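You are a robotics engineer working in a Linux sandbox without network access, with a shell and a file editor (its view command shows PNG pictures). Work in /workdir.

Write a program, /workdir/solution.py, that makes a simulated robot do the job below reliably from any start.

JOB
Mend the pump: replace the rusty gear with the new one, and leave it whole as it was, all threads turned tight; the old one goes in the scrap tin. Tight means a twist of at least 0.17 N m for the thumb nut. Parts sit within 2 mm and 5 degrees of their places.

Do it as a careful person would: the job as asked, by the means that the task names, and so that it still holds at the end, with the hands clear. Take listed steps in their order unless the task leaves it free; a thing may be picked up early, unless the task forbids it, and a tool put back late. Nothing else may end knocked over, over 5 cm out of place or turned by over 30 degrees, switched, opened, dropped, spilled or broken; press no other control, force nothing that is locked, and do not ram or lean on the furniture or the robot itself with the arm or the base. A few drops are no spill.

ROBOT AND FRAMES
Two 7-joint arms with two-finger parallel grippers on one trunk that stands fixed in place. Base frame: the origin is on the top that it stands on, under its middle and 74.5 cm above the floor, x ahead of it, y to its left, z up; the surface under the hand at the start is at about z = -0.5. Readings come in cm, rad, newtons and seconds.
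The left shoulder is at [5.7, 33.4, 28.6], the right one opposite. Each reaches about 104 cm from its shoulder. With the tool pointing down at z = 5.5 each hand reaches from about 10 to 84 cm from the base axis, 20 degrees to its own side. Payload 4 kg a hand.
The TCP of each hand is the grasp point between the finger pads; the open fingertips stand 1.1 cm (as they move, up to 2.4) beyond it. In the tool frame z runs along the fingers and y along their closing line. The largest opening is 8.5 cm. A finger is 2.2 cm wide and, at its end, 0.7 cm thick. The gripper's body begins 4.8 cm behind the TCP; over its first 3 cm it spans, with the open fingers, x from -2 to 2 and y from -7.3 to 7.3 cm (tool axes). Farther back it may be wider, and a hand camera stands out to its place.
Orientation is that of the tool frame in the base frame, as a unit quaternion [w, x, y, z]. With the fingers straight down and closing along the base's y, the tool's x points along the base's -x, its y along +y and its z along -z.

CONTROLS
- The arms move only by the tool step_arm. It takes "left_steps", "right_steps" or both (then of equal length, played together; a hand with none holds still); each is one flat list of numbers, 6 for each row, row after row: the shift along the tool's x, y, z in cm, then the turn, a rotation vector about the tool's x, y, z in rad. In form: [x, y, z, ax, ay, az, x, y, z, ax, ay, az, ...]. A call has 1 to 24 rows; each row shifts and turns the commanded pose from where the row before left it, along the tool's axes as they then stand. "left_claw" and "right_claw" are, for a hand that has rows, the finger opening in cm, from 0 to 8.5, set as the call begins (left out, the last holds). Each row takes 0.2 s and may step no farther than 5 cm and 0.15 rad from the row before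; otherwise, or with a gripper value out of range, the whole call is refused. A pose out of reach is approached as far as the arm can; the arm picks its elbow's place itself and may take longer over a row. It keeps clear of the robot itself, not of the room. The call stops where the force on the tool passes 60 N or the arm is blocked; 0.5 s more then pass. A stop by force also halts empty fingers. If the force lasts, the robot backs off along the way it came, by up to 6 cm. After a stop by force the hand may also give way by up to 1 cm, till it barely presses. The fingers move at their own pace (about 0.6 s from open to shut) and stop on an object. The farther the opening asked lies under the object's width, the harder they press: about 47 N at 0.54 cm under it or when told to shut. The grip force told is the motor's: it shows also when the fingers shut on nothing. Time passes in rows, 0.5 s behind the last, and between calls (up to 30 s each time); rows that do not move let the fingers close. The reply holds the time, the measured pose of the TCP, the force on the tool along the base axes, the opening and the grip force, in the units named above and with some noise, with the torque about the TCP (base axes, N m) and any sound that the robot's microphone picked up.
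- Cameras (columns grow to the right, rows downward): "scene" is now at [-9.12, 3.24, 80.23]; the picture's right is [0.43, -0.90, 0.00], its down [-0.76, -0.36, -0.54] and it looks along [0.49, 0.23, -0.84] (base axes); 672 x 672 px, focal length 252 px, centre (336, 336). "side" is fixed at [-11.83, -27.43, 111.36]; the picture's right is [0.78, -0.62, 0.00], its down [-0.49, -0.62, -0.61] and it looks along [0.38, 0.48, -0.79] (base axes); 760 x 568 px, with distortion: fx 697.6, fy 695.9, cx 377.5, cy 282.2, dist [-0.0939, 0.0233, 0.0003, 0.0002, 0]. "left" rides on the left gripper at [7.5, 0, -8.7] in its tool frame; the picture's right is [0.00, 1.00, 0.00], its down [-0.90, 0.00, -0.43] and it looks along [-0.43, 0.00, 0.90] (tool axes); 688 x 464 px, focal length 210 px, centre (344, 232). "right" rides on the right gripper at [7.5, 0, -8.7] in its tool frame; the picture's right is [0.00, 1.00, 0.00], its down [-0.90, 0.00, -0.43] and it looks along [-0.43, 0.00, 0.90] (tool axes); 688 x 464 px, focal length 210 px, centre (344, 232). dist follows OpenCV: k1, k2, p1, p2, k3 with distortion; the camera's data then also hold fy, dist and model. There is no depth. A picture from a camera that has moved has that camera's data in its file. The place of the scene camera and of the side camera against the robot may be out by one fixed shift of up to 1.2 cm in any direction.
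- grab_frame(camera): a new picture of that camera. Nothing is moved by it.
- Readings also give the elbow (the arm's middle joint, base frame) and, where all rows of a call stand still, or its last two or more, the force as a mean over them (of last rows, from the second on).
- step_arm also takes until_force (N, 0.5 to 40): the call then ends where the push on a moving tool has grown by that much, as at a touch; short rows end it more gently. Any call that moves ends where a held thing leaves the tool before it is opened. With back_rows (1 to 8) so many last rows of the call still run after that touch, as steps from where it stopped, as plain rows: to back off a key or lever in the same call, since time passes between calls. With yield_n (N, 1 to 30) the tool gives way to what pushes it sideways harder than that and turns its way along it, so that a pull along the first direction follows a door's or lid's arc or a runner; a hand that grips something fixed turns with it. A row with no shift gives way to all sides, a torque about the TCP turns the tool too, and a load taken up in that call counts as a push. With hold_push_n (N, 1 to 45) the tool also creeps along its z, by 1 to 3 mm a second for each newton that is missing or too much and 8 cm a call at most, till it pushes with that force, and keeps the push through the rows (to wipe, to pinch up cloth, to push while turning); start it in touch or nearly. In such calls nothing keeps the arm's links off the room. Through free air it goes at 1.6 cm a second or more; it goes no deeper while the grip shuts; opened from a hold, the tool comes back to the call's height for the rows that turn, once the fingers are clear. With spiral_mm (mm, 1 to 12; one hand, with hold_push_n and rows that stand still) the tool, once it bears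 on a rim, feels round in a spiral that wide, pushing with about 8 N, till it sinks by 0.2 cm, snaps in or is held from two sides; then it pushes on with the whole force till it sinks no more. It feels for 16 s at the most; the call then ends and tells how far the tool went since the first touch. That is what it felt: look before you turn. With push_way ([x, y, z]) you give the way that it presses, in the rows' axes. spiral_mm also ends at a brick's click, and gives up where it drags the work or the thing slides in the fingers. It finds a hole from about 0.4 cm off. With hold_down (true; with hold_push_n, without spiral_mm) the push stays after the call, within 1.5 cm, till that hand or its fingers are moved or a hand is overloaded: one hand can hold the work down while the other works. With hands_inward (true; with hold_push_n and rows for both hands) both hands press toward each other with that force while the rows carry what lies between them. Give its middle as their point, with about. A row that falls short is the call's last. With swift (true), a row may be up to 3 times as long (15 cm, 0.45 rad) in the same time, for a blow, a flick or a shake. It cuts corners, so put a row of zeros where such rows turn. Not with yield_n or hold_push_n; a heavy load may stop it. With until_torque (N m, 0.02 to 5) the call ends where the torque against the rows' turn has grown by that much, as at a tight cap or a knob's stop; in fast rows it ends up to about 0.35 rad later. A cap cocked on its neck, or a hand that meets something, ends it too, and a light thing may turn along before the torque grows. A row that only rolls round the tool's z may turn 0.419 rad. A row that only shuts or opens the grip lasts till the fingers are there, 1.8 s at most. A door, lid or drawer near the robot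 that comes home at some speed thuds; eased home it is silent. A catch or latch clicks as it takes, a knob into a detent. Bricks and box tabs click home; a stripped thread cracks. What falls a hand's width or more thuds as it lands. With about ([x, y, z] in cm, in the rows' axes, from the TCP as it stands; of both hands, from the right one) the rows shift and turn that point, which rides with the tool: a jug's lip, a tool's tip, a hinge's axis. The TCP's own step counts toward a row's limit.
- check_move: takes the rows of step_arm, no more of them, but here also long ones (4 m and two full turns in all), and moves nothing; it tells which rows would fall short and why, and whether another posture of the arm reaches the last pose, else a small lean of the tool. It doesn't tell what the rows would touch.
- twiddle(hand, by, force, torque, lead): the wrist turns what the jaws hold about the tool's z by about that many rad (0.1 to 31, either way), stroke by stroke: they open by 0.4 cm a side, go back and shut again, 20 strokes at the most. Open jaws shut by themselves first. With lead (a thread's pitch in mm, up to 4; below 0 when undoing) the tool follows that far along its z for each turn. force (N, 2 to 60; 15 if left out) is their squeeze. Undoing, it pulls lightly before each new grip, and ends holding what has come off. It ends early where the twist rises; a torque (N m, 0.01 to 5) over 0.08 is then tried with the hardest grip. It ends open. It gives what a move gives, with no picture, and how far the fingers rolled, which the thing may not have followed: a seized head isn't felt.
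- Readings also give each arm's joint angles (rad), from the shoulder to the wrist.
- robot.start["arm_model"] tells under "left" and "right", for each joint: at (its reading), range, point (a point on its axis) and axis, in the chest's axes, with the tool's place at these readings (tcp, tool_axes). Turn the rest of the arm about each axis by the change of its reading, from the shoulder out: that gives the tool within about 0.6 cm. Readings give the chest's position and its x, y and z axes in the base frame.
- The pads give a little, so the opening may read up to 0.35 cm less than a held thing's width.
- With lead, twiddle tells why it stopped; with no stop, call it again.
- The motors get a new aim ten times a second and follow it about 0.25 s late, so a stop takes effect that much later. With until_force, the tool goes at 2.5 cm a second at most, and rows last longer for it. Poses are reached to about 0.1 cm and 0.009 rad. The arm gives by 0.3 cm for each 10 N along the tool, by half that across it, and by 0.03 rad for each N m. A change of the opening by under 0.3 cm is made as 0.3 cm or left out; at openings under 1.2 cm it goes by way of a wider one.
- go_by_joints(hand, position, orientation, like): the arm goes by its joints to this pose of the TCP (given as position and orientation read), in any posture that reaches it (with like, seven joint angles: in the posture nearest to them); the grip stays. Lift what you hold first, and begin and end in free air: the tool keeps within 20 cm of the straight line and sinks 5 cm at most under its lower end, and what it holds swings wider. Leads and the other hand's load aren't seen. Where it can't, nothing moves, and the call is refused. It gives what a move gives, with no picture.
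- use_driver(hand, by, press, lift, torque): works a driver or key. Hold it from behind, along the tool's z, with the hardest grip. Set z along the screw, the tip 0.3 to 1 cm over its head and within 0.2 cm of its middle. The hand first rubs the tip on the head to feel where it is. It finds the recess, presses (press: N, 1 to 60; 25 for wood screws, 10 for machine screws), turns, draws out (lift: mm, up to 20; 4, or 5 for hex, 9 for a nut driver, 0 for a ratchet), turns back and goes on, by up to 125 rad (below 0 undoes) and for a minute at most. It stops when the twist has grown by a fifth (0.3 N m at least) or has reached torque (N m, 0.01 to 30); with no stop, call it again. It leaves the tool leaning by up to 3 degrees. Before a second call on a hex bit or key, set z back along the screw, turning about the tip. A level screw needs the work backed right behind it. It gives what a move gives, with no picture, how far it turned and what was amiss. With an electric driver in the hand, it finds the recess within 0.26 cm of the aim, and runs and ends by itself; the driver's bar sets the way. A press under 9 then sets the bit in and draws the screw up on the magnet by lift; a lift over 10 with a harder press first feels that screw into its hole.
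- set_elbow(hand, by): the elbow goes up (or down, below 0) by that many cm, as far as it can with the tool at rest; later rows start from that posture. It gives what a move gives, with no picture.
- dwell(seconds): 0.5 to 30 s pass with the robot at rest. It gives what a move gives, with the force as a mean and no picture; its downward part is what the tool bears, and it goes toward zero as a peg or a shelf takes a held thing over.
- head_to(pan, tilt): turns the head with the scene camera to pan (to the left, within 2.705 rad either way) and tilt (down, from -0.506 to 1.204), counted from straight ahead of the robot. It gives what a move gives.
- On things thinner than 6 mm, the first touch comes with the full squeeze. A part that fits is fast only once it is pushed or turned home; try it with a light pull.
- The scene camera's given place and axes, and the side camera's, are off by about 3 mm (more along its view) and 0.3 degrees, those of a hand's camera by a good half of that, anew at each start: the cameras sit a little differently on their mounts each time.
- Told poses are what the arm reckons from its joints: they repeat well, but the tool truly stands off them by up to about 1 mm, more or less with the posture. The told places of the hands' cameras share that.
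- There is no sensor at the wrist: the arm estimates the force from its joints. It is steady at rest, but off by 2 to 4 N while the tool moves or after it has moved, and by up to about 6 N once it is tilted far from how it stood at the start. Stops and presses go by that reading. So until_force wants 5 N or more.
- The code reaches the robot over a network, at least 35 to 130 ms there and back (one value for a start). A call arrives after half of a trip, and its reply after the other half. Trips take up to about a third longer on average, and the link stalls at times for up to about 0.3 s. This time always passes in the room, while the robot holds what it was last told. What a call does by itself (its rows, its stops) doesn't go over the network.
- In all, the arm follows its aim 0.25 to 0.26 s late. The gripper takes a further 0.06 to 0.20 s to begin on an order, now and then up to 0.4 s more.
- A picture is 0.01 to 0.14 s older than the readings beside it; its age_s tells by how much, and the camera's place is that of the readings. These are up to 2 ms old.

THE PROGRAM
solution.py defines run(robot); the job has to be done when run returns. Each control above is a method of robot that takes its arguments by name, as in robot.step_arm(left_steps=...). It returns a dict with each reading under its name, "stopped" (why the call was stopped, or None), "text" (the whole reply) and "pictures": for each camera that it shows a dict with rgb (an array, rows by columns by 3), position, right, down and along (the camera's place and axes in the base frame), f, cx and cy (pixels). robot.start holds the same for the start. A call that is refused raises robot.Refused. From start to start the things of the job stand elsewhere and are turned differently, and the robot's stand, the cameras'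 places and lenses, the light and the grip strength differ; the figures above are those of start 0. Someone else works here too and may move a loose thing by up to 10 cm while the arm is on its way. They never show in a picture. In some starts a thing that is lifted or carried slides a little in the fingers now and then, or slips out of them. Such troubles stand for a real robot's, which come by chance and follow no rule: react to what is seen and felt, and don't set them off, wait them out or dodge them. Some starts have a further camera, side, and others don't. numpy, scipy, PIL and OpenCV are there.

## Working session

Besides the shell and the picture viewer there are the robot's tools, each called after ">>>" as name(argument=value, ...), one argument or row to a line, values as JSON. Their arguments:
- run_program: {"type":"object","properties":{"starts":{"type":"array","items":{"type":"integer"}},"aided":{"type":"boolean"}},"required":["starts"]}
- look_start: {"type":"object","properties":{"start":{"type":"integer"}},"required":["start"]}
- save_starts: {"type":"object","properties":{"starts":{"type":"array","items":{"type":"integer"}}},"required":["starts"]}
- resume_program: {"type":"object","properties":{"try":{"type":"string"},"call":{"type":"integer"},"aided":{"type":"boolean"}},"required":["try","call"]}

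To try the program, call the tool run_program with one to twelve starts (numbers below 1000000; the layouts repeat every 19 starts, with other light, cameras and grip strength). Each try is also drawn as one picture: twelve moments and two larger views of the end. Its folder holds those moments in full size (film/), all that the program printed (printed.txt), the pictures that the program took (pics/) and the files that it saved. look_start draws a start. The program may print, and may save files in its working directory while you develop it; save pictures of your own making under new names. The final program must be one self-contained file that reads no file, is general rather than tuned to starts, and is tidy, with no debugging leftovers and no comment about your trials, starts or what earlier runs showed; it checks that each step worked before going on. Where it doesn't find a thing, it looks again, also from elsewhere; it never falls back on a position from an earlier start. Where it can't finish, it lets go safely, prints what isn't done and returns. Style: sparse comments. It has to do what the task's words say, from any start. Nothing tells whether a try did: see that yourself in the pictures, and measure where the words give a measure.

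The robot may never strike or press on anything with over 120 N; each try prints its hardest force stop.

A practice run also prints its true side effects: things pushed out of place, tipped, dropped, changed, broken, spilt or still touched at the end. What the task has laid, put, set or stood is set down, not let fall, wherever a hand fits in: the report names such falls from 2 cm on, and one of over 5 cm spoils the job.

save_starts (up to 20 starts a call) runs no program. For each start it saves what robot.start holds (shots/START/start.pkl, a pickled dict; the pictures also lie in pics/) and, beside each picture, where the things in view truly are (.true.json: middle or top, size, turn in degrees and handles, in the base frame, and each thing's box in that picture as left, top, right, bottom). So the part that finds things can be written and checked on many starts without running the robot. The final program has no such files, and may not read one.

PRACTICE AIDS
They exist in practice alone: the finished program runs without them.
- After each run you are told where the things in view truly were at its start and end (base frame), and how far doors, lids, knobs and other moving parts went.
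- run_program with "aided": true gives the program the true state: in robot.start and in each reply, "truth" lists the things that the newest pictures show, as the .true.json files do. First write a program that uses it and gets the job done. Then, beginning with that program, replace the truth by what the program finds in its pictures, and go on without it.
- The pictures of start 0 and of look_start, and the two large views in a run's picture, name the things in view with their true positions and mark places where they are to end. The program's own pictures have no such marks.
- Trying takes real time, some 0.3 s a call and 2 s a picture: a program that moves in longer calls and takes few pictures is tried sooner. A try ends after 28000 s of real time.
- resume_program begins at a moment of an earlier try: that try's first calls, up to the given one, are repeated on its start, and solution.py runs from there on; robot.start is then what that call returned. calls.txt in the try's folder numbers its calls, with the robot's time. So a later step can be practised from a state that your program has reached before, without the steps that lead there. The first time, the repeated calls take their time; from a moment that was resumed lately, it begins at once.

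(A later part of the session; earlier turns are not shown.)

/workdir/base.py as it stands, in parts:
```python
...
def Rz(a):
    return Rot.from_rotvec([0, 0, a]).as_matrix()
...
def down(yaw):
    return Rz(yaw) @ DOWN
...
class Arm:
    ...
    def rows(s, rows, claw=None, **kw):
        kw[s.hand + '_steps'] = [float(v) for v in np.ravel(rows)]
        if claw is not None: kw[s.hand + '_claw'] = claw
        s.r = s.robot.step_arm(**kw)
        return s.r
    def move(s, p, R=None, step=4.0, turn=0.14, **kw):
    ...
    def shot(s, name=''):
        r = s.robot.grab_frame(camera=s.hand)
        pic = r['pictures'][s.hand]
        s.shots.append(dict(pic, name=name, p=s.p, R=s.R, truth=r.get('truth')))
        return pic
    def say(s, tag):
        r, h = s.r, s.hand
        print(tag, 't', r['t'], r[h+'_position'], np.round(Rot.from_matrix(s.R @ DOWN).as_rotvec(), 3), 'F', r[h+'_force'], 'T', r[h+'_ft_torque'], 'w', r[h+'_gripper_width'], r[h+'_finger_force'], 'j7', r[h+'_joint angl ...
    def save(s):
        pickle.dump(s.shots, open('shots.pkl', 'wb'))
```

View /tmp/a.png

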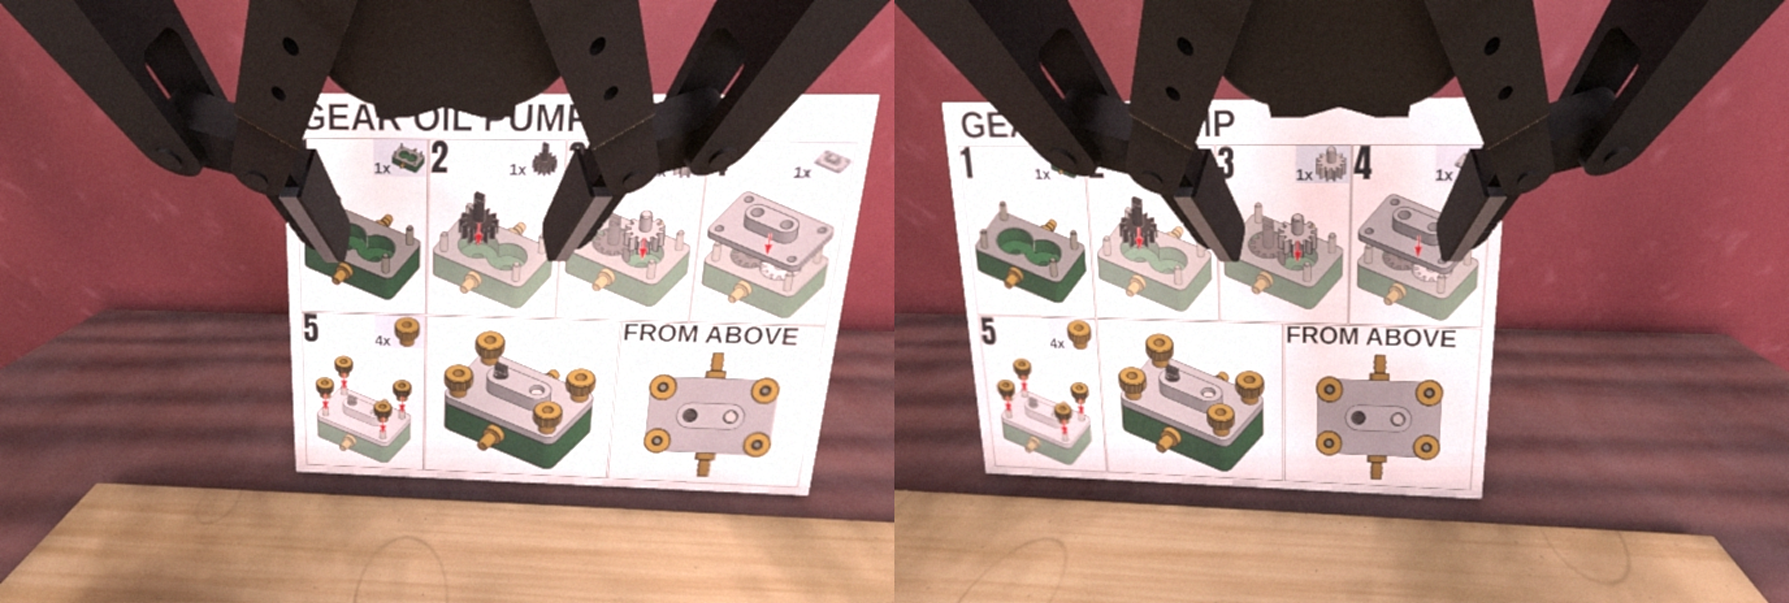

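View /tmp/b.png

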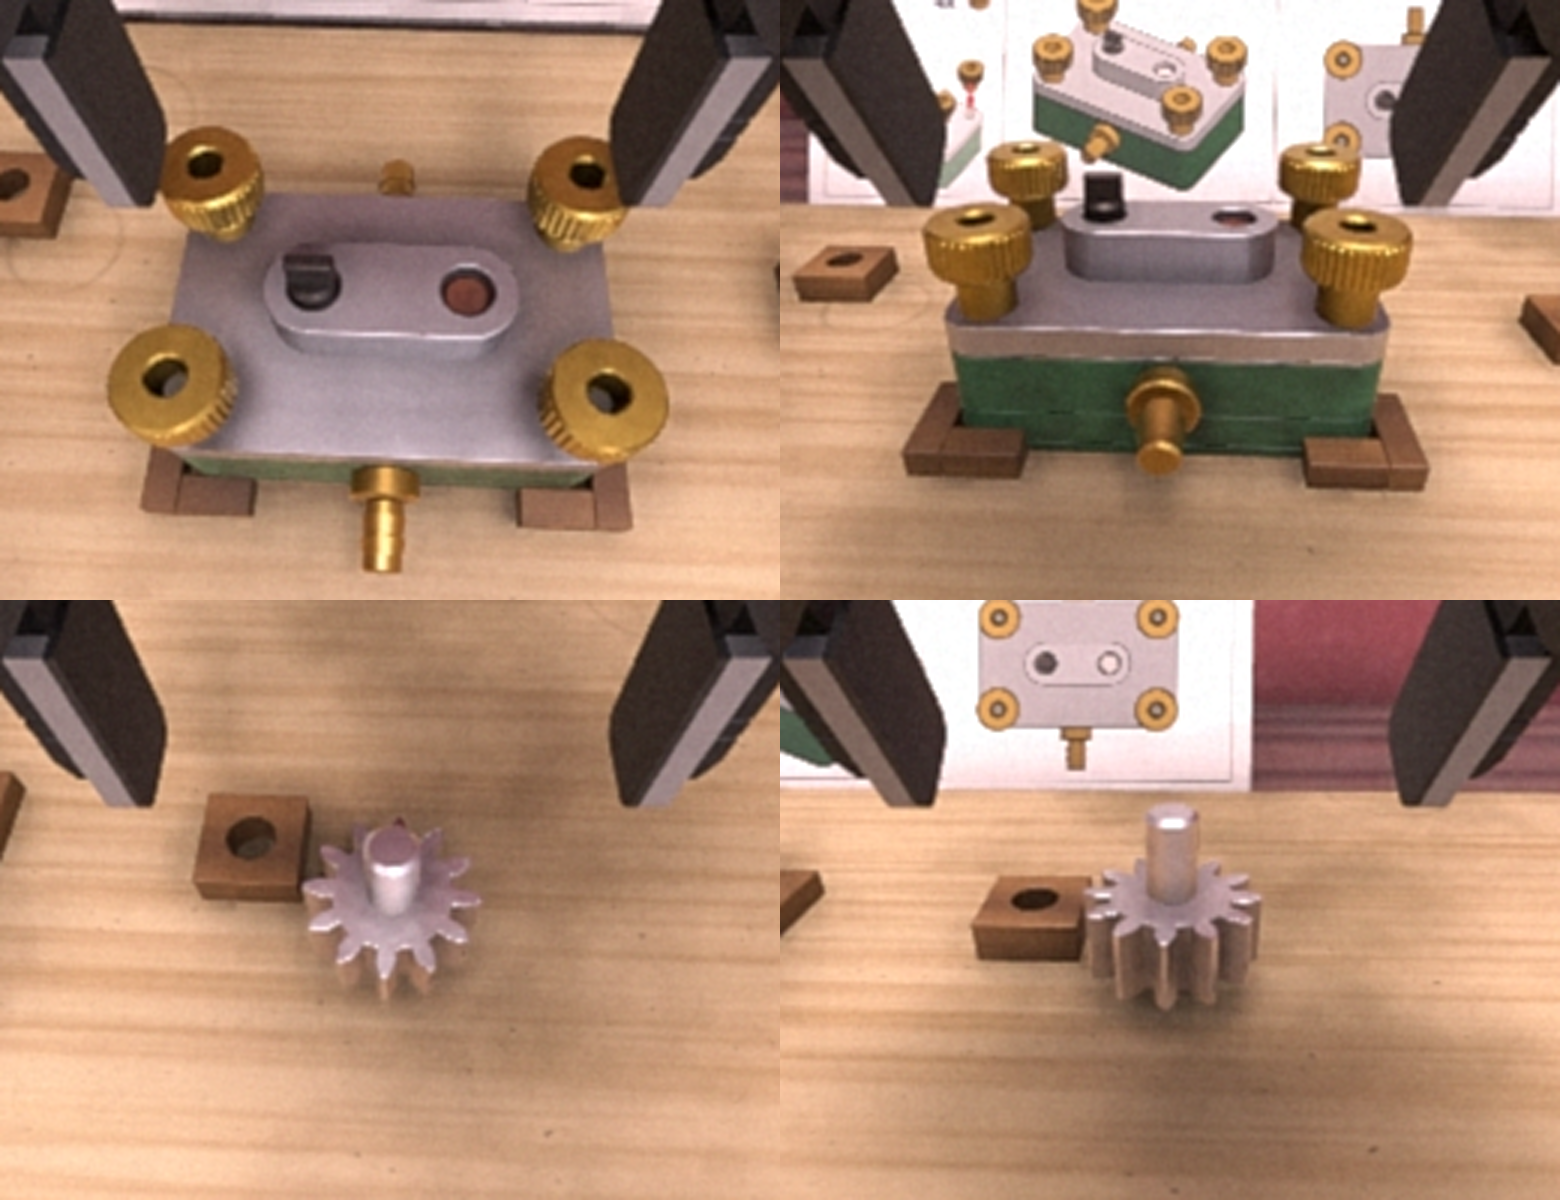

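```bash
cd /workdir && cat base.py > solution.py; cat >> solution.py <<'E'
def extra(r):
    return [l for l in r['text'].split('\n') if not l.startswith(('left_','right_','chest','head','t:'))]
def run(robot):
    a = Arm(robot, 'right')
    T = {t['name']: t for t in robot.start['truth']}
    c = np.array(T['pump body']['centre']); yaw = np.radians(T['pump body']['yaw'] + 0.4); zb = T['pump body']['foot_top_z'][0]
    P = lambda u, v, w: np.array([c[0], c[1], zb]) + Rz(yaw) @ [u, v, w]
    def nuts(name='thumb nut'):
        a.shot(name)
        print('   ', [(t['centre'], t['yaw'], t['tilt']) for t in a.shots[-1]['truth'] if t['name'] == name])
    R = down(0.8)
    a.move(P(0, 0, 16), R); a.say('m')
    for k, (u, v) in enumerate([(4.5, -2.6), (-4.5, -2.6), (4.5, 2.6), (-4.5, 2.6)]):
        a.move(P(u, v, 11), R, claw=3.3); a.move(P(u, v, 11), R); a.say('above'); nuts()
        a.move(P(u, v, 7.6), R); a.say('down')
        a.rows(np.zeros((1, 6)), claw=0); a.say('grip'); nuts()
        for i in range(8):
            a.r = robot.twiddle(hand='right', by=-6.28 if k == 0 else -31, force=30, lead=-1.25)
            a.say('tw'); print(extra(a.r), [k for k in a.r if not k.startswith(('left','right'))] if i == 0 and k == 0 else ''); nuts()
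            if a.r['right_finger_force'] > 3: break
        a.move(P(u, v, 10.5), a.R); a.say('lift'); nuts()
        a.move(P(u * 1.5 + v, -10, 10.5), R); a.say('over')
        a.move(P(u * 1.5 + v, -10, 4.3), R); a.say('low')
        a.move(P(u * 1.5 + v, -10, 3.0), R, step=0.2, until_force=5); a.say('set'); print(extra(a.r))
        a.rows(np.zeros((1, 6)), claw=3.6); a.say('open')
        a.move(a.p + [0, 0, 7.5], R); nuts()
    a.save()
E
```

```text
(no output)
```

>>> run_program(
  starts=[0],
  aided=true,
)

```text
start 0: the program did not end by itself; ended at 41800 s after 7696 calls; force stops 0; side effects: none; picture: runs/003_start0/film.png
truly, at the start (base frame, cm): drive gear middle [29.2, 22.4, 4.6], turned -93.0 degrees; new gear middle [28.6, 2.7, 3.4], turned 55.0 degrees; pump cover middle [29.1, 20.6, 5.4], turned -93.0 degrees; thumb nut middle [26.7, 25.2, 6.2], turned -93.0 degrees; thumb nut middle [31.9, 25.0, 6.4], turned -10.0 degrees; thumb nut middle [26.3, 16.2, 6.2], turned -93.0 degrees; thumb nut middle [31.5, 16.0, 6.4], turned 98.0 degrees; rusty gear middle [29.0, 18.8, 3.9], turned -78.0 degrees; pump scrap top [31.7, 44.0, 1.4], turned -93.0 degrees; leaflet middle [55.1, 19.4, 12.8], turned -93.0 degrees; pump body middle [29.1, 20.6, 3.8], turned -93.0 degrees; pump board middle [29.6, 20.6, 0.9], turned -93.0 degrees; scrap tin middle [31.7, 44.0, 2.5], turned -93.0 degrees
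truly, at the end (base frame, cm): drive gear middle [29.1, 22.3, 4.6], turned -91.0 degrees; new gear middle [28.6, 2.7, 3.4], turned 55.0 degrees; pump cover middle [29.1, 20.5, 5.4], turned -92.0 degrees; thumb nut middle [26.7, 25.2, 7.0], turned -65.0 degrees; thumb nut middle [31.9, 25.0, 6.4], turned -9.0 degrees; thumb nut middle [26.4, 16.2, 7.0], turned 120.0 degrees; thumb nut middle [31.6, 16.0, 6.4], turned 99.0 degrees; rusty gear middle [29.1, 18.7, 3.9], turned -77.0 degrees; pump scrap top [31.7, 44.0, 1.4], turned -93.0 degrees; pump body middle [29.1, 20.6, 3.8], turned -92.0 degrees; pump board middle [29.6, 20.6, 0.9], turned -93.0 degrees; scrap tin middle [31.7, 44.0, 2.5], turned -93.0 degrees; leaflet middle [55.1, 19.4, 12.8], turned -93.0 degrees
rokes: 5'] 
    [([26.7, 25.1, 6.7], -63.0, 0), ([31.9, 24.9, 6.4], -9.0, 0), ([26.3, 16.2, 7.0], 120.0, 0), ([31.5, 15.9, 6.4], 99.0, 0)]
tw t 542.3 [26.69, 25.19, 9.35] [-0.004  0.011  1.313] F [1.6, -0.2, 1.1] T [-0.08, 0.09, -0.02] w 3.56 0.1 j7 2.817 None
['fingers rolled: -12.566', 'strokes: 5'] 
    [([26.7, 25.1, 7.0], -68.0, 0), ([31.9, 24.9, 6.4], -9.0, 0), ([26.3, 16.2, 7.0], 120.0, 0), ([31.5, 15.9, 6.4], 99.0, 0)]
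tw t 605.8 [26.71, 25.22, 9.47] [-0.006  0.011  1.314] F [1.4, -0.6, 1.7] T [0.0, 0.05, -0.16] w 3.56 0.0 j7 2.819 None
['fingers rolled: -7.348', 'strokes: 7'] 
    [([26.7, 25.1, 7.0], -66.0, 0), ([31.9, 24.9, 6.4], -9.0, 0), ([26.3, 16.2, 7.0], 120.0, 0), ([31.5, 16.0, 6.4], 99.0, 0)]
tw t 670.2 [26.68, 25.18, 9.58] [-0.009  0.009  1.313] F [1.3, -0.4, 0.0] T [0.19, -0.08, -0.16] w 3.56 0.1 j7 2.815 None
['fingers rolled: -7.348', 'strokes: 7'] 
    [([26.7, 25.1, 7.0], -66.0, 0), ([31.9, 24.9, 6.4], -9.0, 0), ([26.4, 16.1, 7.0], 120.0, 0), ([31.5, 16.0, 6.4], 99.0, 0)]
tw t 748.4 [26.71, 25.19, 9.73] [-0.017 -0.022 -2.757] F [2.1, 0.2, 1.7] T [0.04, -0.01, -0.13] w 3.56 0.0 j7 -0.826 it turns too hard, or the strokes slip, at about 0.45 N m
['fingers rolled: -4.677', 'strokes: 8', 'stopped: it turns too hard, or the strokes slip, at about 0.45 N m'] 
    [([26.7, 25.1, 7.0], -68.0, 0), ([31.9, 25.0, 6.4], -9.0, 0), ([26.4, 16.2, 7.0], 120.0, 0), ([31.6, 16.0, 6.4], 99.0, 0)]
tw t 835.0 [26.66, 25.19, 9.85] [-0.008 -0.008 -1.037] F [1.1, -0.9, 1.4] T [0.35, 0.05, 0.01] w 3.56 0.1 j7 0.688 None
['fingers rolled: -9.076', 'strokes: 10'] 
    [([26.7, 25.1, 7.0], -65.0, 0), ([31.9, 25.0, 6.4], -9.0, 0), ([26.4, 16.2, 7.0], 120.0, 0), ([31.6, 16.0, 6.4], 99.0, 0)]
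tw t 905.5 [26.67, 25.19, 9.9] [-0.013 -0.018 -2.433] F [0.7, 0.3, 1.0] T [-0.19, -0.05, -0.08] w 3.56 0.1 j7 -0.546 None
['fingers rolled: -4.904', 'strokes: 8'] 
    [([26.7, 25.2, 7.0], -65.0, 0), ([31.9, 25.0, 6.4], -9.0, 0), ([26.4, 16.2, 7.0], 120.0, 0), ([31.6, 16.0, 6.4], 99.0, 0)]
lift t 906.4 [26.69, 25.2, 11.45] [-0.013 -0.018 -2.433] F [1.3, 0.0, 0.2] T [-0.11, -0.05, -0.05] w 3.56 0.1 j7 -0.546 None
    [([26.7, 25.2, 7.0], -65.0, 0), ([31.9, 25.0, 6.4], -9.0, 0), ([26.4, 16.2, 7.0], 120.0, 0), ([31.6, 16.0, 6.4], 99.0, 0)]
over t 912.0 [19.72, 30.18, 11.46] [0.002 0.    0.911] F [1.9, 0.4, 1.0] T [-0.08, -0.08, -0.05] w 3.56 0.2 j7 -3.056 None
low t 912.9 [19.7, 30.2, 10.59] [0.    0.002 0.893] F [0.5, 0.1, 1.0] T [-0.05, -0.28, -0.26] w 3.56 0.1 j7 -3.06 None
```

```bash
cd /workdir; head -c 7000 runs/003_start0/printed.txt | cut -c1-200
```

```text
m t 1.8 [28.99, 20.63, 16.91] [-0.006 -0.002  0.801] F [1.1, -0.8, -0.3] T [0.02, 0.09, -0.07] w 8.53 0.1 j7 2.691 None
above t 3.5 [26.24, 16.19, 11.9] [0.002 0.002 0.801] F [0.0, 0.5, 0.4] T [-0.15, -0.05, -0.21] w 3.28 0.0 j7 2.651 None
    [([26.7, 25.2, 6.2], -93.0, 0), ([31.9, 25.0, 6.4], -10.0, 0), ([26.3, 16.2, 6.2], -93.0, 0), ([31.5, 16.0, 6.4], 98.0, 0)]
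down t 4.3 [26.34, 16.33, 8.74] [-0.002  0.006  0.792] F [1.0, -0.3, 1.5] T [-0.15, -0.1, -0.23] w 3.28 0.1 j7 2.634 None
grip t 5.5 [26.36, 16.26, 8.64] [-0.002  0.006  0.795] F [0.0, 0.5, 1.5] T [-0.28, -0.35, -0.16] w 2.4 47.0 j7 2.634 None
    [([26.7, 25.2, 6.2], -93.0, 0), ([31.9, 25.0, 6.4], -10.0, 0), ([26.3, 16.2, 6.2], -93.0, 0), ([31.5, 16.0, 6.4], 98.0, 0)]
tw t 42.0 [26.29, 16.19, 8.74] [-0.016  0.     0.795] F [2.4, 0.0, 0.3] T [0.01, 0.3, -0.06] w 3.56 0.0 j7 2.328 None
['fingers rolled: -6.283', 'strokes: 3'] ['stopped', 'text', 't', 'chest position', 'chest axes', 'head pan, tilt', 'fingers rolled', 'strokes', 'truth', 'pictures']
    [([26.7, 25.2, 6.2], -93.0, 0), ([31.9, 25.0, 6.4], -10.0, 0), ([26.3, 16.2, 6.3], -93.0, 0), ([31.5, 16.0, 6.4], 98.0, 0)]
tw t 78.8 [26.28, 16.23, 8.87] [-0.016 -0.002  0.79 ] F [0.8, -0.7, 1.2] T [0.11, 0.04, -0.12] w 3.56 0.0 j7 2.253 None
['fingers rolled: -6.283', 'strokes: 3'] 
    [([26.7, 25.2, 6.2], -93.0, 0), ([31.9, 24.9, 6.4], -10.0, 0), ([26.3, 16.2, 6.5], -96.0, 0), ([31.5, 16.0, 6.4], 98.0, 0)]
tw t 115.3 [26.31, 16.22, 9.0] [-0.014 -0.002  0.788] F [0.5, -0.4, 0.8] T [0.04, 0.03, -0.01] w 3.56 0.1 j7 2.218 None
['fingers rolled: -6.283', 'strokes: 3'] 
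    [([26.7, 25.2, 6.2], -93.0, 0), ([31.9, 24.9, 6.4], -10.0, 0), ([26.3, 16.2, 6.6], -100.0, 0), ([31.5, 16.0, 6.4], 98.0, 0)]
tw t 151.9 [26.29, 16.25, 9.16] [-0.008 -0.006  0.781] F [1.3, 0.0, -0.9] T [0.02, 0.11, -0.3] w 3.56 0.1 j7 2.196 None
['fingers rolled: -6.283', 'strokes: 3'] 
    [([26.7, 25.2, 6.2], -93.0, 0), ([31.9, 24.9, 6.4], -10.0, 0), ([26.3, 16.2, 6.7], -102.0, 0), ([31.5, 15.9, 6.4], 98.0, 0)]
tw t 188.8 [26.31, 16.26, 9.36] [-0.002 -0.012  0.786] F [1.5, -0.3, 0.7] T [0.15, 0.1, -0.26] w 3.56 0.1 j7 2.187 None
['fingers rolled: -6.283', 'strokes: 3'] 
    [([26.7, 25.2, 6.2], -93.0, 0), ([31.9, 24.9, 6.4], -10.0, 0), ([26.3, 16.2, 6.8], -103.0, 0), ([31.5, 15.9, 6.4], 98.0, 0)]
tw t 225.4 [26.28, 16.14, 9.46] [ 0.01  -0.01   0.782] F [0.1, 0.8, 0.6] T [-0.17, -0.03, -0.06] w 3.56 0.1 j7 2.182 None
['fingers rolled: -6.283', 'strokes: 3'] 
    [([26.7, 25.2, 6.2], -93.0, 0), ([31.9, 24.9, 6.4], -10.0, 0), ([26.3, 16.2, 7.0], -104.0, 0), ([31.5, 15.9, 6.4], 98.0, 0)]
tw t 271.6 [26.26, 16.16, 9.54] [ 0.01  -0.01   0.754] F [1.4, 0.5, 1.2] T [-0.03, 0.1, -0.17] w 3.56 0.0 j7 2.154 None
['fingers rolled: -6.283', 'strokes: 5'] 
    [([26.7, 25.2, 6.2], -93.0, 0), ([31.9, 24.9, 6.4], -10.0, 0), ([26.3, 16.2, 7.0], 119.0, 0), ([31.5, 15.9, 6.4], 98.0, 0)]
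tw t 316.8 [26.27, 16.14, 9.65] [ 0.01  -0.012  0.718] F [0.3, 1.1, 0.6] T [-0.07, -0.06, -0.08] w 3.56 0.1 j7 2.119 None
['fingers rolled: -6.283', 'strokes: 4'] 
    [([26.7, 25.1, 6.2], -92.0, 0), ([31.9, 24.9, 6.4], -9.0, 0), ([26.3, 16.2, 7.0], 120.0, 0), ([31.5, 15.9, 6.4], 99.0, 0)]
lift t 317.6 [26.3, 16.21, 11.55] [ 0.01  -0.012  0.718] F [0.8, 0.2, 0.7] T [0.04, -0.03, -0.16] w 3.56 0.0 j7 2.138 None
    [([26.7, 25.1, 6.2], -92.0, 0), ([31.9, 24.9, 6.4], -9.0, 0), ([26.3, 16.2, 7.0], 120.0, 0), ([31.5, 15.9, 6.4], 99.0, 0)]
over t 318.9 [18.9, 16.91, 11.51] [ 0.    -0.002  0.797] F [0.9, 0.3, 0.0] T [0.02, 0.05, -0.08] w 3.56 0.1 j7 2.063 None
low t 319.8 [18.89, 16.81, 5.16] [-0.004  0.004  0.806] F [0.9, 1.2, 0.1] T [-0.08, 0.07, -0.2] w 3.56 0.0 j7 2.018 None
set t 321.6 [18.96, 17.01, 4.08] [ 0.006 -0.004  0.797] F [1.2, 1.1, 0.9] T [-0.24, 0.15, -0.14] w 3.56 0.1 j7 1.993 None
["right joints allow a turn about the tool's z of: [6.283, -1.222]"]
open t 322.3 [18.97, 17.02, 4.11] [ 0.006 -0.006  0.797] F [1.2, 1.2, 0.8] T [-0.27, 0.16, -0.15] w 3.56 0.1 j7 1.993 None
    [([26.7, 25.1, 6.2], -92.0, 0), ([31.9, 24.9, 6.4], -9.0, 0), ([26.3, 16.2, 7.0], 120.0, 0), ([31.5, 15.9, 6.4], 99.0, 0)]
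above t 325.2 [26.7, 25.23, 12.0] [ 0.006 -0.006  0.797] F [0.9, -0.4, 0.5] T [-0.01, -0.02, -0.32] w 3.25 0.0 j7 2.302 None
    [([26.7, 25.1, 6.2], -92.0, 0), ([31.9, 24.9, 6.4], -9.0, 0), ([26.3, 16.2, 7.0], 120.0, 0), ([31.5, 15.9, 6.4], 99.0, 0)]
down t 326.2 [26.7, 25.22, 8.6] [-0.002 -0.006  0.797] F [0.9, -0.5, 0.6] T [0.09, -0.12, -0.36] w 3.25 0.0 j7 2.285 None
grip t 327.4 [26.72, 25.2, 8.6] [-0.002 -0.006  0.797] F [1.7, -1.5, 2.0] T [0.0, -0.04, -0.36] w 2.4 46.9 j7 2.285 None
    [([26.7, 25.1, 6.2], -92.0, 0), ([31.9, 24.9, 6.4], -9.0, 0), ([26.3, 16.2, 7.0], 120.0, 0), ([31.5, 15.9, 6.4], 99.0, 0)]
tw t 404.2 [26.7, 25.14, 8.91] [ 0.011 -0.004  1.321] F [1.3, 0.6, 0.4] T [-0.25, 0.3, -0.12] w 3.56 0.1 j7 2.8 None
['fingers rolled: -13.107', 'strokes: 6'] 
    [([26.7, 25.1, 6.5], -62.0, 0), ([31.9, 24.9, 6.4], -9.0, 0), ([26.3, 16.2, 7.0], 120.0, 0), ([31.5, 15.9, 6.4], 99.0, 0)]
tw t 473.1 [26.67, 25.13, 9.16] [0.009 0.009 1.317] F [0.5, 0.6, 0.6] T [-0.22, -0.13, -0.02] w 3.56 0.0 j7 2.813 None
['fingers rolled: -12.566', 'strokes: 5'] 
    [([26.7, 25.1, 6.7], -63.0, 0), ([31.9, 24.9, 6.4], -9.0, 0), ([26.3, 16.2, 7.0], 120.0, 0), ([31.5, 15.9, 6.4], 99.0, 0)]
tw t 542.3 [26.69, 25.19, 9.35] [-0.004  0.011  1.313] F [1.6, -0.2, 1.1] T [-0.08, 0.09, -0.02] w 3.56 0.1 j7 2.817 None
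['fingers rolled: -12.566', 'strokes: 5'] 
    [([26.7, 25.1, 7.0], -68.0, 0), ([31.9, 24.9, 6.4], -9.0, 0), ([26.3, 16.2, 7.0], 120.0, 0), ([31.5, 15.9, 6.4], 99.0, 0)]
tw t 605.8 [26.71, 25.22, 9.47] [-0.006  0.011  1.314] F [1.4, -0.6, 1.7] T [0.0, 0.05, -0.16] w 3.56 0.0 j7 2.819 None
['fingers rolled: -7.348', 'strokes: 7'] 
    [([26.7, 25.1, 7.0], -66.0, 0), ([31.9, 24.9, 6.4], -9.0, 0), ([26.3, 16.2, 7.0], 120.0, 0), ([31.5, 16.0, 6.4], 99.0, 0)]
tw t 670.2 [26.68, 25.18, 9.58] [-0.009  0.009  1.313] F [1.3, -0.4, 0.0] T [0.19, -0.08, -0.16] w 3.56 0.1 j7 2.815 None
['fingers rolled: -7.348', 'strokes: 7'] 
    [([26.7, 25.1, 7.0], -66.0, 0), ([31.9, 24.9, 6.4], -9.0, 0), ([26.4, 16.1, 7.0], 120.0, 0), ([31.5, 16.0, 6.4], 99.0, 0)]
tw t 748.4 [26.71, 25.19, 9.73] [-0.017 -0.022 -2.757] F [2.1, 0.2, 1.7] T [0.04, -0.01, -0.13] w 3.56 0.0 j7 -0.826 it turns too hard, or the strokes slip, at about 0.45 N m
['fingers rolled: -4.677', 'strokes: 8', 'stopped: it turns too hard, or the strokes slip, at about 0.45 N m'] 
    [([26.7, 25.1, 7.0], -68.0, 0), ([31.9, 25.0, 6.4], -9.0, 0), ([26.4, 16.2, 7.0], 120.0, 0), ([31.6, 16.0, 6.4], 99.0, 0)]
tw t 835.0 [26.66, 25.19, 9.85] [-0.008 -0.008 -1.037] F [1.1, -0.9, 1.4] T [0.35, 0.05, 0.01] w 3.56 0.1 j7 0.688 None
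['fingers rolled: -9.076', 'strokes: 10'] 
    [([26.7, 25.1, 7.0], -65.0, 0), ([31.9, 25.0, 6.4], -9.0, 0), ([26.4, 16.2, 7.0], 120.0, 0), ([31.6, 16.0, 6.4], 99.0, 0)]
tw t 905.5 [26.67, 25.19, 9.9] [-0.013 -0.018 -2.433] F [0.7, 0.3, 1.0] T [-0.19, -0.05, -0.08] w 3.56 
```

```bash
cd /workdir
cat > base.py <<'E'
import numpy as np, cv2, pickle, time
from scipy.spatial.transform import Rotation as Rot

class Guard:
    def __init__(s, robot, calls=600, secs=900):
        s._r, s._n, s._t = robot, calls, time.time() + secs
        s.start, s.Refused = robot.start, robot.Refused
    def __getattr__(s, k):
        s._n -= 1
        if s._n < 0 or time.time() > s._t: raise SystemExit('guard')
        return getattr(s._r, k)

def quat_R(q):
    return Rot.from_quat([q[1], q[2], q[3], q[0]]).as_matrix()
def R_quat(R):
    x, y, z, w = Rot.from_matrix(R).as_quat()
    return [float(w), float(x), float(y), float(z)]
def Rz(a):
    return Rot.from_rotvec([0, 0, a]).as_matrix()
def Ry(a):
    return Rot.from_rotvec([0, a, 0]).as_matrix()
DOWN = np.diag([-1.0, 1.0, -1.0])
def down(yaw):
    return Rz(yaw) @ DOWN
CAM = np.array([7.5, 0, -8.7])
def extra(r):
    return [l for l in r['text'].split('\n') if not l.startswith(('left_','right_','chest','head','t:', 'right joints', 'left joints'))]

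class Arm:
    def __init__(s, robot, hand):
        s.robot, s.hand, s.r = robot, hand, robot.start
        s.shots = []; s.t0 = time.time()
        s.sync()
    def sync(s): s.cp, s.cR = s.p, s.R
    @property
    def p(s): return np.array(s.r[s.hand + '_position'])
    @property
    def j7(s): return s.r[s.hand + '_joint angles'][6]
    @property
    def R(s): return quat_R(s.r[s.hand + '_orientation'])
    def rows(s, rows, claw=None, **kw):
        kw[s.hand + '_steps'] = [float(v) for v in np.ravel(rows)]
        if claw is not None: kw[s.hand + '_claw'] = claw
        s.r = s.robot.step_arm(**kw)
        for row in np.reshape(rows, (-1, 6)):
            s.cp = s.cp + s.cR @ row[:3]; s.cR = s.cR @ Rot.from_rotvec(row[3:]).as_matrix()
        if s.r['stopped']: s.sync()
        return s.r
    def claw(s, w): return s.rows(np.zeros((1, 6)), claw=w)
    def roll(s, a, dz=0, per=0.41, **kw):
        n = int(np.ceil(abs(a) / per))
        return s.rows([[0, 0, dz / n, 0, 0, a / n]] * n, **kw)
    def move(s, p, R=None, step=4.0, turn=0.14, **kw):
        p = np.array(p, float)
        R = s.cR if R is None else R
        p0, R0 = s.cp, s.cR
        rv = Rot.from_matrix(R0.T @ R).as_rotvec()
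        n = int(max(1, np.ceil(np.linalg.norm(p - p0) / step), np.ceil(np.linalg.norm(rv) / turn)))
        rows = [np.r_[(R0 @ Rot.from_rotvec(rv * i / n).as_matrix()).T @ (p - p0) / n, rv / n] for i in range(n)]
        for i in range(0, n, 24):
            if s.rows(rows[i:i + 24], **kw)['stopped']: break
        return s.r
    def shot(s, name=''):
        r = s.robot.grab_frame(camera=s.hand)
        pic = r['pictures'][s.hand]
        s.shots.append(dict(pic, name=name, p=s.p, R=s.R, w=s.r[s.hand + '_gripper_width'], truth=r.get('truth')))
        return pic
    def see(s, *names):
        s.shot(names[0])
        print('   ', [(t['centre'], t['yaw'], t['tilt']) for t in s.shots[-1]['truth'] if t['name'] in names])
    def say(s, tag):
        r, h = s.r, s.hand
        print(tag, 't', r['t'], 'z', r[h+'_position'][2], 'e', np.round(s.p - s.cp, 2), np.round(Rot.from_matrix(s.R @ s.cR.T).as_rotvec(), 3), 'F', r[h+'_force'], 'Tz', r[h+'_ft_torque'][2], 'w', r[h+'_gripper_width'], r[h+'_finger_force'], 'j7', s.j7, extra(r) or '')
    def save(s):
        print('real', time.time() - s.t0)
        pickle.dump(s.shots, open('shots.pkl', 'wb'))
E
cat base.py > solution.py; cat >> solution.py <<'E'
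def run(robot):
    robot = Guard(robot, 150, 500)
    a = Arm(robot, 'right')
    T = {t['name']: t for t in robot.start['truth']}
    c = np.array(T['pump body']['centre']); yaw = np.radians(T['pump body']['yaw'] + 0.4); zb = T['pump body']['foot_top_z'][0]
    P = lambda u, v, w: np.array([c[0], c[1], zb]) + Rz(yaw) @ [u, v, w]
    u, v = 4.5, -2.6
    a.move(P(u, v, 11), down(0.8), claw=3.3); a.say('above')
    a.claw(3.3); a.say('still')
    a.roll(5.4); a.say('roll')
    a.roll(-5.4); a.say('roll')
    for i in range(3): a.roll(0.05); a.say('r.05')
    for i in range(4): a.roll(0.4); a.say('r.4')
    for i in range(3): a.roll(-0.05); a.say('r-.05')
    try: a.roll(0.8, dz=0.016); a.say('helix')
    except robot.Refused as e: print(e)
    r = robot.check_move(right_steps=[0, 0, 0, 0, 0, -0.5] * 8); print(r)
    a.move(P(u, v, 7.6)); a.say('down')
    a.claw(2.3); a.say('grip'); a.see('thumb nut')
    for i in range(8): a.roll(0.04); a.say('tighten')
    a.see('thumb nut')
    for i in range(3): a.roll(0.2); a.say('tighten')
    a.see('thumb nut')
    a.claw(3.3); a.say('open')
    a.claw(0); a.say('hard')
    for i in range(8): a.roll(0.06); a.say('tighten')
    a.see('thumb nut')
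    for i in range(3): a.roll(0.3); a.say('tighten')
    a.see('thumb nut')
    a.claw(3.3); a.say('open')
    a.move(P(u, v, 13))
    a.save()
E
```

```text
(no output)
```

>>> run_program(
  starts=[0],
  aided=true,
)

```text
start 0: the program ran to its end; ended at 45 s after 49 calls; force stops 0; side effects: none; picture: runs/004_start0/film.png
truly, at the start (base frame, cm): drive gear middle [29.2, 22.4, 4.6], turned -93.0 degrees; new gear middle [28.6, 2.7, 3.4], turned 55.0 degrees; pump cover middle [29.1, 20.6, 5.4], turned -93.0 degrees; thumb nut middle [26.7, 25.2, 6.2], turned -93.0 degrees; thumb nut middle [31.9, 25.0, 6.4], turned -10.0 degrees; thumb nut middle [26.3, 16.2, 6.2], turned -93.0 degrees; thumb nut middle [31.5, 16.0, 6.4], turned 98.0 degrees; rusty gear middle [29.0, 18.8, 3.9], turned -78.0 degrees; pump scrap top [31.7, 44.0, 1.4], turned -93.0 degrees; leaflet middle [55.1, 19.4, 12.8], turned -93.0 degrees; pump body middle [29.1, 20.6, 3.8], turned -93.0 degrees; pump board middle [29.6, 20.6, 0.9], turned -93.0 degrees; scrap tin middle [31.7, 44.0, 2.5], turned -93.0 degrees
truly, at the end (base frame, cm): drive gear middle [29.2, 22.4, 4.6], turned -93.0 degrees; new gear middle [28.6, 2.7, 3.4], turned 55.0 degrees; pump cover middle [29.1, 20.6, 5.4], turned -93.0 degrees; thumb nut middle [26.7, 25.2, 6.2], turned -93.0 degrees; thumb nut middle [31.9, 24.9, 6.4], turned -10.0 degrees; thumb nut middle [26.3, 16.2, 6.2], turned -106.0 degrees; thumb nut middle [31.5, 16.0, 6.4], turned 98.0 degrees; rusty gear middle [29.0, 18.8, 3.9], turned -78.0 degrees; pump scrap top [31.7, 44.0, 1.4], turned -93.0 degrees; pump body middle [29.1, 20.6, 3.8], turned -93.0 degrees; pump board middle [29.6, 20.6,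 0.9], turned -93.0 degrees; leaflet middle [55.1, 19.4, 12.8], turned -93.0 degrees; scrap tin middle [31.7, 44.0, 2.5], turned -93.0 degrees
-0.18 w 2.4 1.4 j7 0.508 
    [([26.7, 25.2, 6.2], -93.0, 0), ([31.9, 25.0, 6.4], -10.0, 0), ([26.3, 16.2, 6.2], -93.0, 0), ([31.5, 16.0, 6.4], 98.0, 0)]
tighten t 30.4 z 8.6 e [-0.01 -0.   -0.  ] [0.    0.    0.001] F [2.2, -1.5, 1.6] Tz -0.14 w 2.4 1.2 j7 0.33 
tighten t 31.1 z 8.62 e [-0.01 -0.01  0.02] [ 0.     0.    -0.003] F [-0.2, -0.8, 0.3] Tz -0.04 w 2.4 2.1 j7 0.162 
tighten t 32.0 z 8.62 e [-0.02 -0.    0.02] [0.    0.    0.002] F [0.1, -0.3, 0.9] Tz -0.1 w 2.36 1.7 j7 -0.012 
    [([26.7, 25.2, 6.2], -93.0, 0), ([31.9, 25.0, 6.4], -10.0, 0), ([26.3, 16.2, 6.2], -93.0, 0), ([31.5, 16.0, 6.4], 98.0, 0)]
open t 33.0 z 8.61 e [-0.02 -0.    0.01] [0.    0.    0.002] F [0.2, -0.3, 0.7] Tz -0.09 w 3.28 0.0 j7 -0.012 
hard t 34.1 z 8.62 e [-0.02 -0.    0.02] [0.    0.    0.002] F [0.0, -0.3, 1.1] Tz -0.07 w 2.36 46.5 j7 -0.012 
tighten t 34.9 z 8.62 e [-0.01 -0.    0.02] [0.    0.    0.004] F [0.1, -0.5, 1.1] Tz 0.01 w 2.36 47.2 j7 -0.063 
tighten t 35.6 z 8.62 e [-0.02 -0.    0.02] [0.002 0.    0.008] F [0.1, -0.3, 1.2] Tz 0.02 w 2.36 47.0 j7 -0.112 
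tighten t 36.4 z 8.62 e [-0.03 -0.    0.02] [0.002 0.    0.006] F [1.3, -0.6, 0.8] Tz 0.12 w 2.36 46.4 j7 -0.169 
tighten t 37.1 z 8.62 e [-0.01 -0.    0.02] [0.002 0.    0.007] F [0.2, -1.2, 0.7] Tz 0.18 w 2.36 46.2 j7 -0.206 
tighten t 37.9 z 8.62 e [-0.02 -0.    0.02] [0.002 0.    0.01 ] F [1.6, 0.0, 0.0] Tz 0.2 w 2.36 46.4 j7 -0.258 
tighten t 38.7 z 8.62 e [-0.02 -0.    0.02] [0.002 0.    0.013] F [0.5, -0.2, 0.4] Tz 0.12 w 2.36 47.1 j7 -0.311 
tighten t 39.4 z 8.62 e [-0.04 -0.    0.02] [0.002 0.    0.007] F [-0.2, -0.7, 0.2] Tz 0.27 w 2.4 46.7 j7 -0.367 
tighten t 40.2 z 8.62 e [-0.02  0.01  0.02] [0.004 0.    0.011] F [-0.1, -0.5, -0.1] Tz 0.02 w 2.4 46.7 j7 -0.419 
    [([26.7, 25.2, 6.2], -93.0, 0), ([31.9, 25.0, 6.4], -10.0, 0), ([26.3, 16.2, 6.2], -103.0, 0), ([31.5, 16.0, 6.4], 98.0, 0)]
tighten t 41.0 z 8.62 e [-0.09 -0.    0.02] [-0.    -0.002  0.008] F [-0.7, 0.1, 1.2] Tz 0.3 w 2.36 46.7 j7 -0.613 
tighten t 41.8 z 8.63 e [ 0.   -0.    0.03] [ 0.002 -0.     0.007] F [0.9, -0.5, 1.7] Tz -0.16 w 2.36 47.1 j7 -0.829 
tighten t 42.6 z 8.64 e [-0.02  0.02  0.04] [ 0.003 -0.003  0.009] F [0.7, -1.0, 0.3] Tz 0.21 w 2.4 46.8 j7 -1.103 
    [([26.7, 25.2, 6.2], -93.0, 0), ([31.9, 24.9, 6.4], -10.0, 0), ([26.3, 16.2, 6.2], -106.0, 0), ([31.5, 16.0, 6.4], 98.0, 0)]
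open t 43.8 z 8.59 e [-0.03  0.01 -0.01] [ 0.003 -0.003 -0.002] F [1.5, -0.1, 0.0] Tz -0.03 w 3.35 0.0 j7 -1.115 
real 88.25893712043762
```

```bash
cd /workdir; head -c 4500 runs/004_start0/printed.txt | cut -c1-900
```

```text
above t 2.1 z 11.89 e [-0.16  0.05 -0.11] [-0.001  0.002  0.001] F [0.2, 1.6, 1.1] Tz -0.12 w 3.32 0.1 j7 2.649 
still t 2.8 z 11.98 e [-0.02 -0.01 -0.02] [ 0.003  0.003 -0.001] F [1.6, -0.5, 0.4] Tz -0.02 w 3.32 0.2 j7 2.653 
roll t 8.1 z 11.93 e [-0.06  0.05 -0.07] [-0.003 -0.     0.001] F [1.5, -1.0, 0.4] Tz -0.12 w 3.32 0.0 j7 -1.864 
roll t 12.9 z 11.96 e [ 0.01  0.06 -0.04] [ 0.004 -0.     0.01 ] F [1.5, -0.1, 0.5] Tz -0.19 w 3.32 0.0 j7 2.112 
r.05 t 13.6 z 11.97 e [-0.04  0.03 -0.03] [ 0.003 -0.001  0.002] F [0.1, 0.1, 1.6] Tz -0.14 w 3.32 0.1 j7 2.059 
r.05 t 14.4 z 11.96 e [-0.03  0.01 -0.04] [ 0.003 -0.001  0.004] F [-0.5, 1.1, -0.2] Tz -0.17 w 3.32 0.1 j7 2.018 
r.05 t 15.1 z 11.93 e [-0.04 -0.   -0.07] [0.002 0.001 0.004] F [0.8, 0.4, -0.8] Tz -0.16 w 3.32 0.1 j7 1.972 
r.4 t 16.0 z 11.97 e [-0.06  0.01 -0.03] [-0.002 -0.002 -0.001] F [-0.6, 0.2, 0.0] Tz -0.13 w 3.32 0.0 j7 1.719 
r.4 t 16.8 z 12.03 e [-0.06  0.06  0.03] [ 0.004  0.004 -0.002] F [-1.0, -0.9, -0.6] Tz -0.11 w 3.32 0.0 j7 1.497 
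r.4 t 17.6 z 11.97 e [-0.04 -0.   -0.03] [-0.003  0.003 -0.005] F [0.6, -0.9, 1.6] Tz -0.18 w 3.32 0.0 j7 1.278 
r.4 t 18.4 z 12.04 e [-0.06  0.02  0.04] [-0.001  0.003 -0.004] F [-0.2, -0.2, 2.3] Tz -0.31 w 3.32 0.1 j7 1.061 
r-.05 t 19.2 z 12.02 e [-0.03 -0.01  0.02] [-0.002  0.001  0.002] F [0.0, -1.1, 0.5] Tz -0.21 w 3.32 0.0 j7 1.107 
r-.05 t 19.9 z 12.02 e [-0.05 -0.    0.02] [-0.002  0.001  0.001] F [-0.5, -0.3, -0.4] Tz -0.09 w 3.32 0.1 j7 1.147 
r-.05 t 20.7 z 12.02 e [-0.08  0.01  0.02] [-0.002  0.001 -0.001] F [-0.4, -0.1, 0.6] Tz -0.04 w 3.32 0.1 j7 1.187 
helix t 21.8 z 11.99 e [-0.07 -0.    0.01] [ 0.006 -0.    -0.005] F [0.4, -0.4, 0.6] Tz -0.11 w 3.32 0.2 j7 0.756 
{'stopped': None, 'text': 'right hand would fall short: row 8 (row 8: joint 7 at its end (1 is at the shoulder); short by 0.1 cm and 0.401 rad; another posture of the arm reaches the last pose)', 'right hand would fall short': 'row 8 (row 8: joint 7 at its end (1 is at the shoulder); short by 0.1 cm and 0.401 rad; another posture of the arm reaches the last pose)', 'truth': [{'name': 'drive gear', 'centre': [29.2, 22.4, 4.6], 'size': [4.2, 4.2, 6.2], 'yaw': -93.0, 'tilt': 0, 'foot_top_z': [1.5, 7.7]}, {'name': 'new gear', 'centre': [28.6, 2.7, 3.4], 'size': [4.2, 4.2, 4.7], 'yaw': 55.0, 'tilt': 0, 'foot_top_z': [1.0, 5.7]}, {'name': 'pump cover', 'centre': [29.1, 20.6, 5.4], 'size': [11.2, 7.2, 2.3], 'yaw': -93.0, 'tilt': 0, 'foot_top_z': [4.2, 6.5]}, {'name': 'thumb nut', 'centre': [26.7, 25.2, 6.2], 'size': [2.4, 2.4, 2.4], 'yaw': -93.0, 'tilt': 0, 'foot_top_z': [5.0, 7.4]}, {'name': '
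down t 22.6 z 8.57 e [-0.08  0.04 -0.03] [ 0.001 -0.001  0.001] F [0.0, 0.0, 0.4] Tz -0.03 w 3.32 0.1 j7 0.773 
grip t 23.5 z 8.62 e [0.   0.01 0.02] [-0.001 -0.001  0.001] F [1.0, 0.2, -0.1] Tz -0.15 w 2.4 1.9 j7 0.771 
    [([26.7, 25.2, 6.2], -93.0, 0), ([31.9, 25.0, 6.4], -10.0, 0), ([26.3, 16.2, 6.2], -93.0, 0), ([31.5, 16.0, 6.4], 98.0, 0)]
tighten t 24.3 z 8.62 e [0.   0.04 0.02] [-0.    -0.003  0.001] F [2.0, -0.5, 1.0] Tz -0.22 w 2.4 2.3 j7 0.737 
tighten t 25.1 z 8.62 e [0.   0.05 0.02] [-0.    -0.003  0.002] F [1.1, -0.7, 1.2] Tz -0.15 w 2.4 2.0 j7 0.703 
tighten t 25.8 z 8.63 e [0.   0.05 0.03] [-0.    -0.003  0.002] F [0.3, -0.7, 0.5] Tz 0.12 w 2.4 1.7 j7 0.668 
tighten t 26.6 z 8.63 e [-0.01  0.03  0.03] [-0.001 -0.006  0.002] F [1.4, -
```

```bash
cd /workdir && cat base.py > solution.py; cat >> solution.py <<'E'
def run(robot):
    robot = Guard(robot, 150, 700)
    a = Arm(robot, 'right')
    T = {t['name']: t for t in robot.start['truth']}
    c = np.array(T['pump body']['centre']); yaw = np.radians(T['pump body']['yaw'] + 0.4); zb = T['pump body']['foot_top_z'][0]
    P = lambda u, v, w: np.array([c[0], c[1], zb]) + Rz(yaw) @ [u, v, w]
    u, v = 4.5, -2.6
    a.move(P(u, v, 11), down(0.0), claw=3.3)
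    a.roll(4.6); a.say('roll')
    a.move(P(u, v, 7.6)); a.say('down')
    for i in range(9):
        a.claw(0)
        a.roll(-5.2, dz=-5.2 / 6.283 * 0.125); a.say('undo')
        if i >= 6:
            a.rows(np.zeros((4, 6))); a.say('rest'); a.see('thumb nut')
            p = a.cp.copy()
            for k in range(3):
                a.rows([[0, 0, -0.1, 0, 0, 0], [0] * 6, [0] * 6, [0] * 6]); a.say('pull')
            a.see('thumb nut')
            if a.r['right_force'][2] > -3: break
            a.claw(3.3); a.move(p)
        else:
            a.claw(3.3)
        a.roll(5.2)
    a.move(P(u, v, 11), until_force=10); a.say('lift'); a.see('thumb nut')
    a.save()
E
```

```text
(no output)
```

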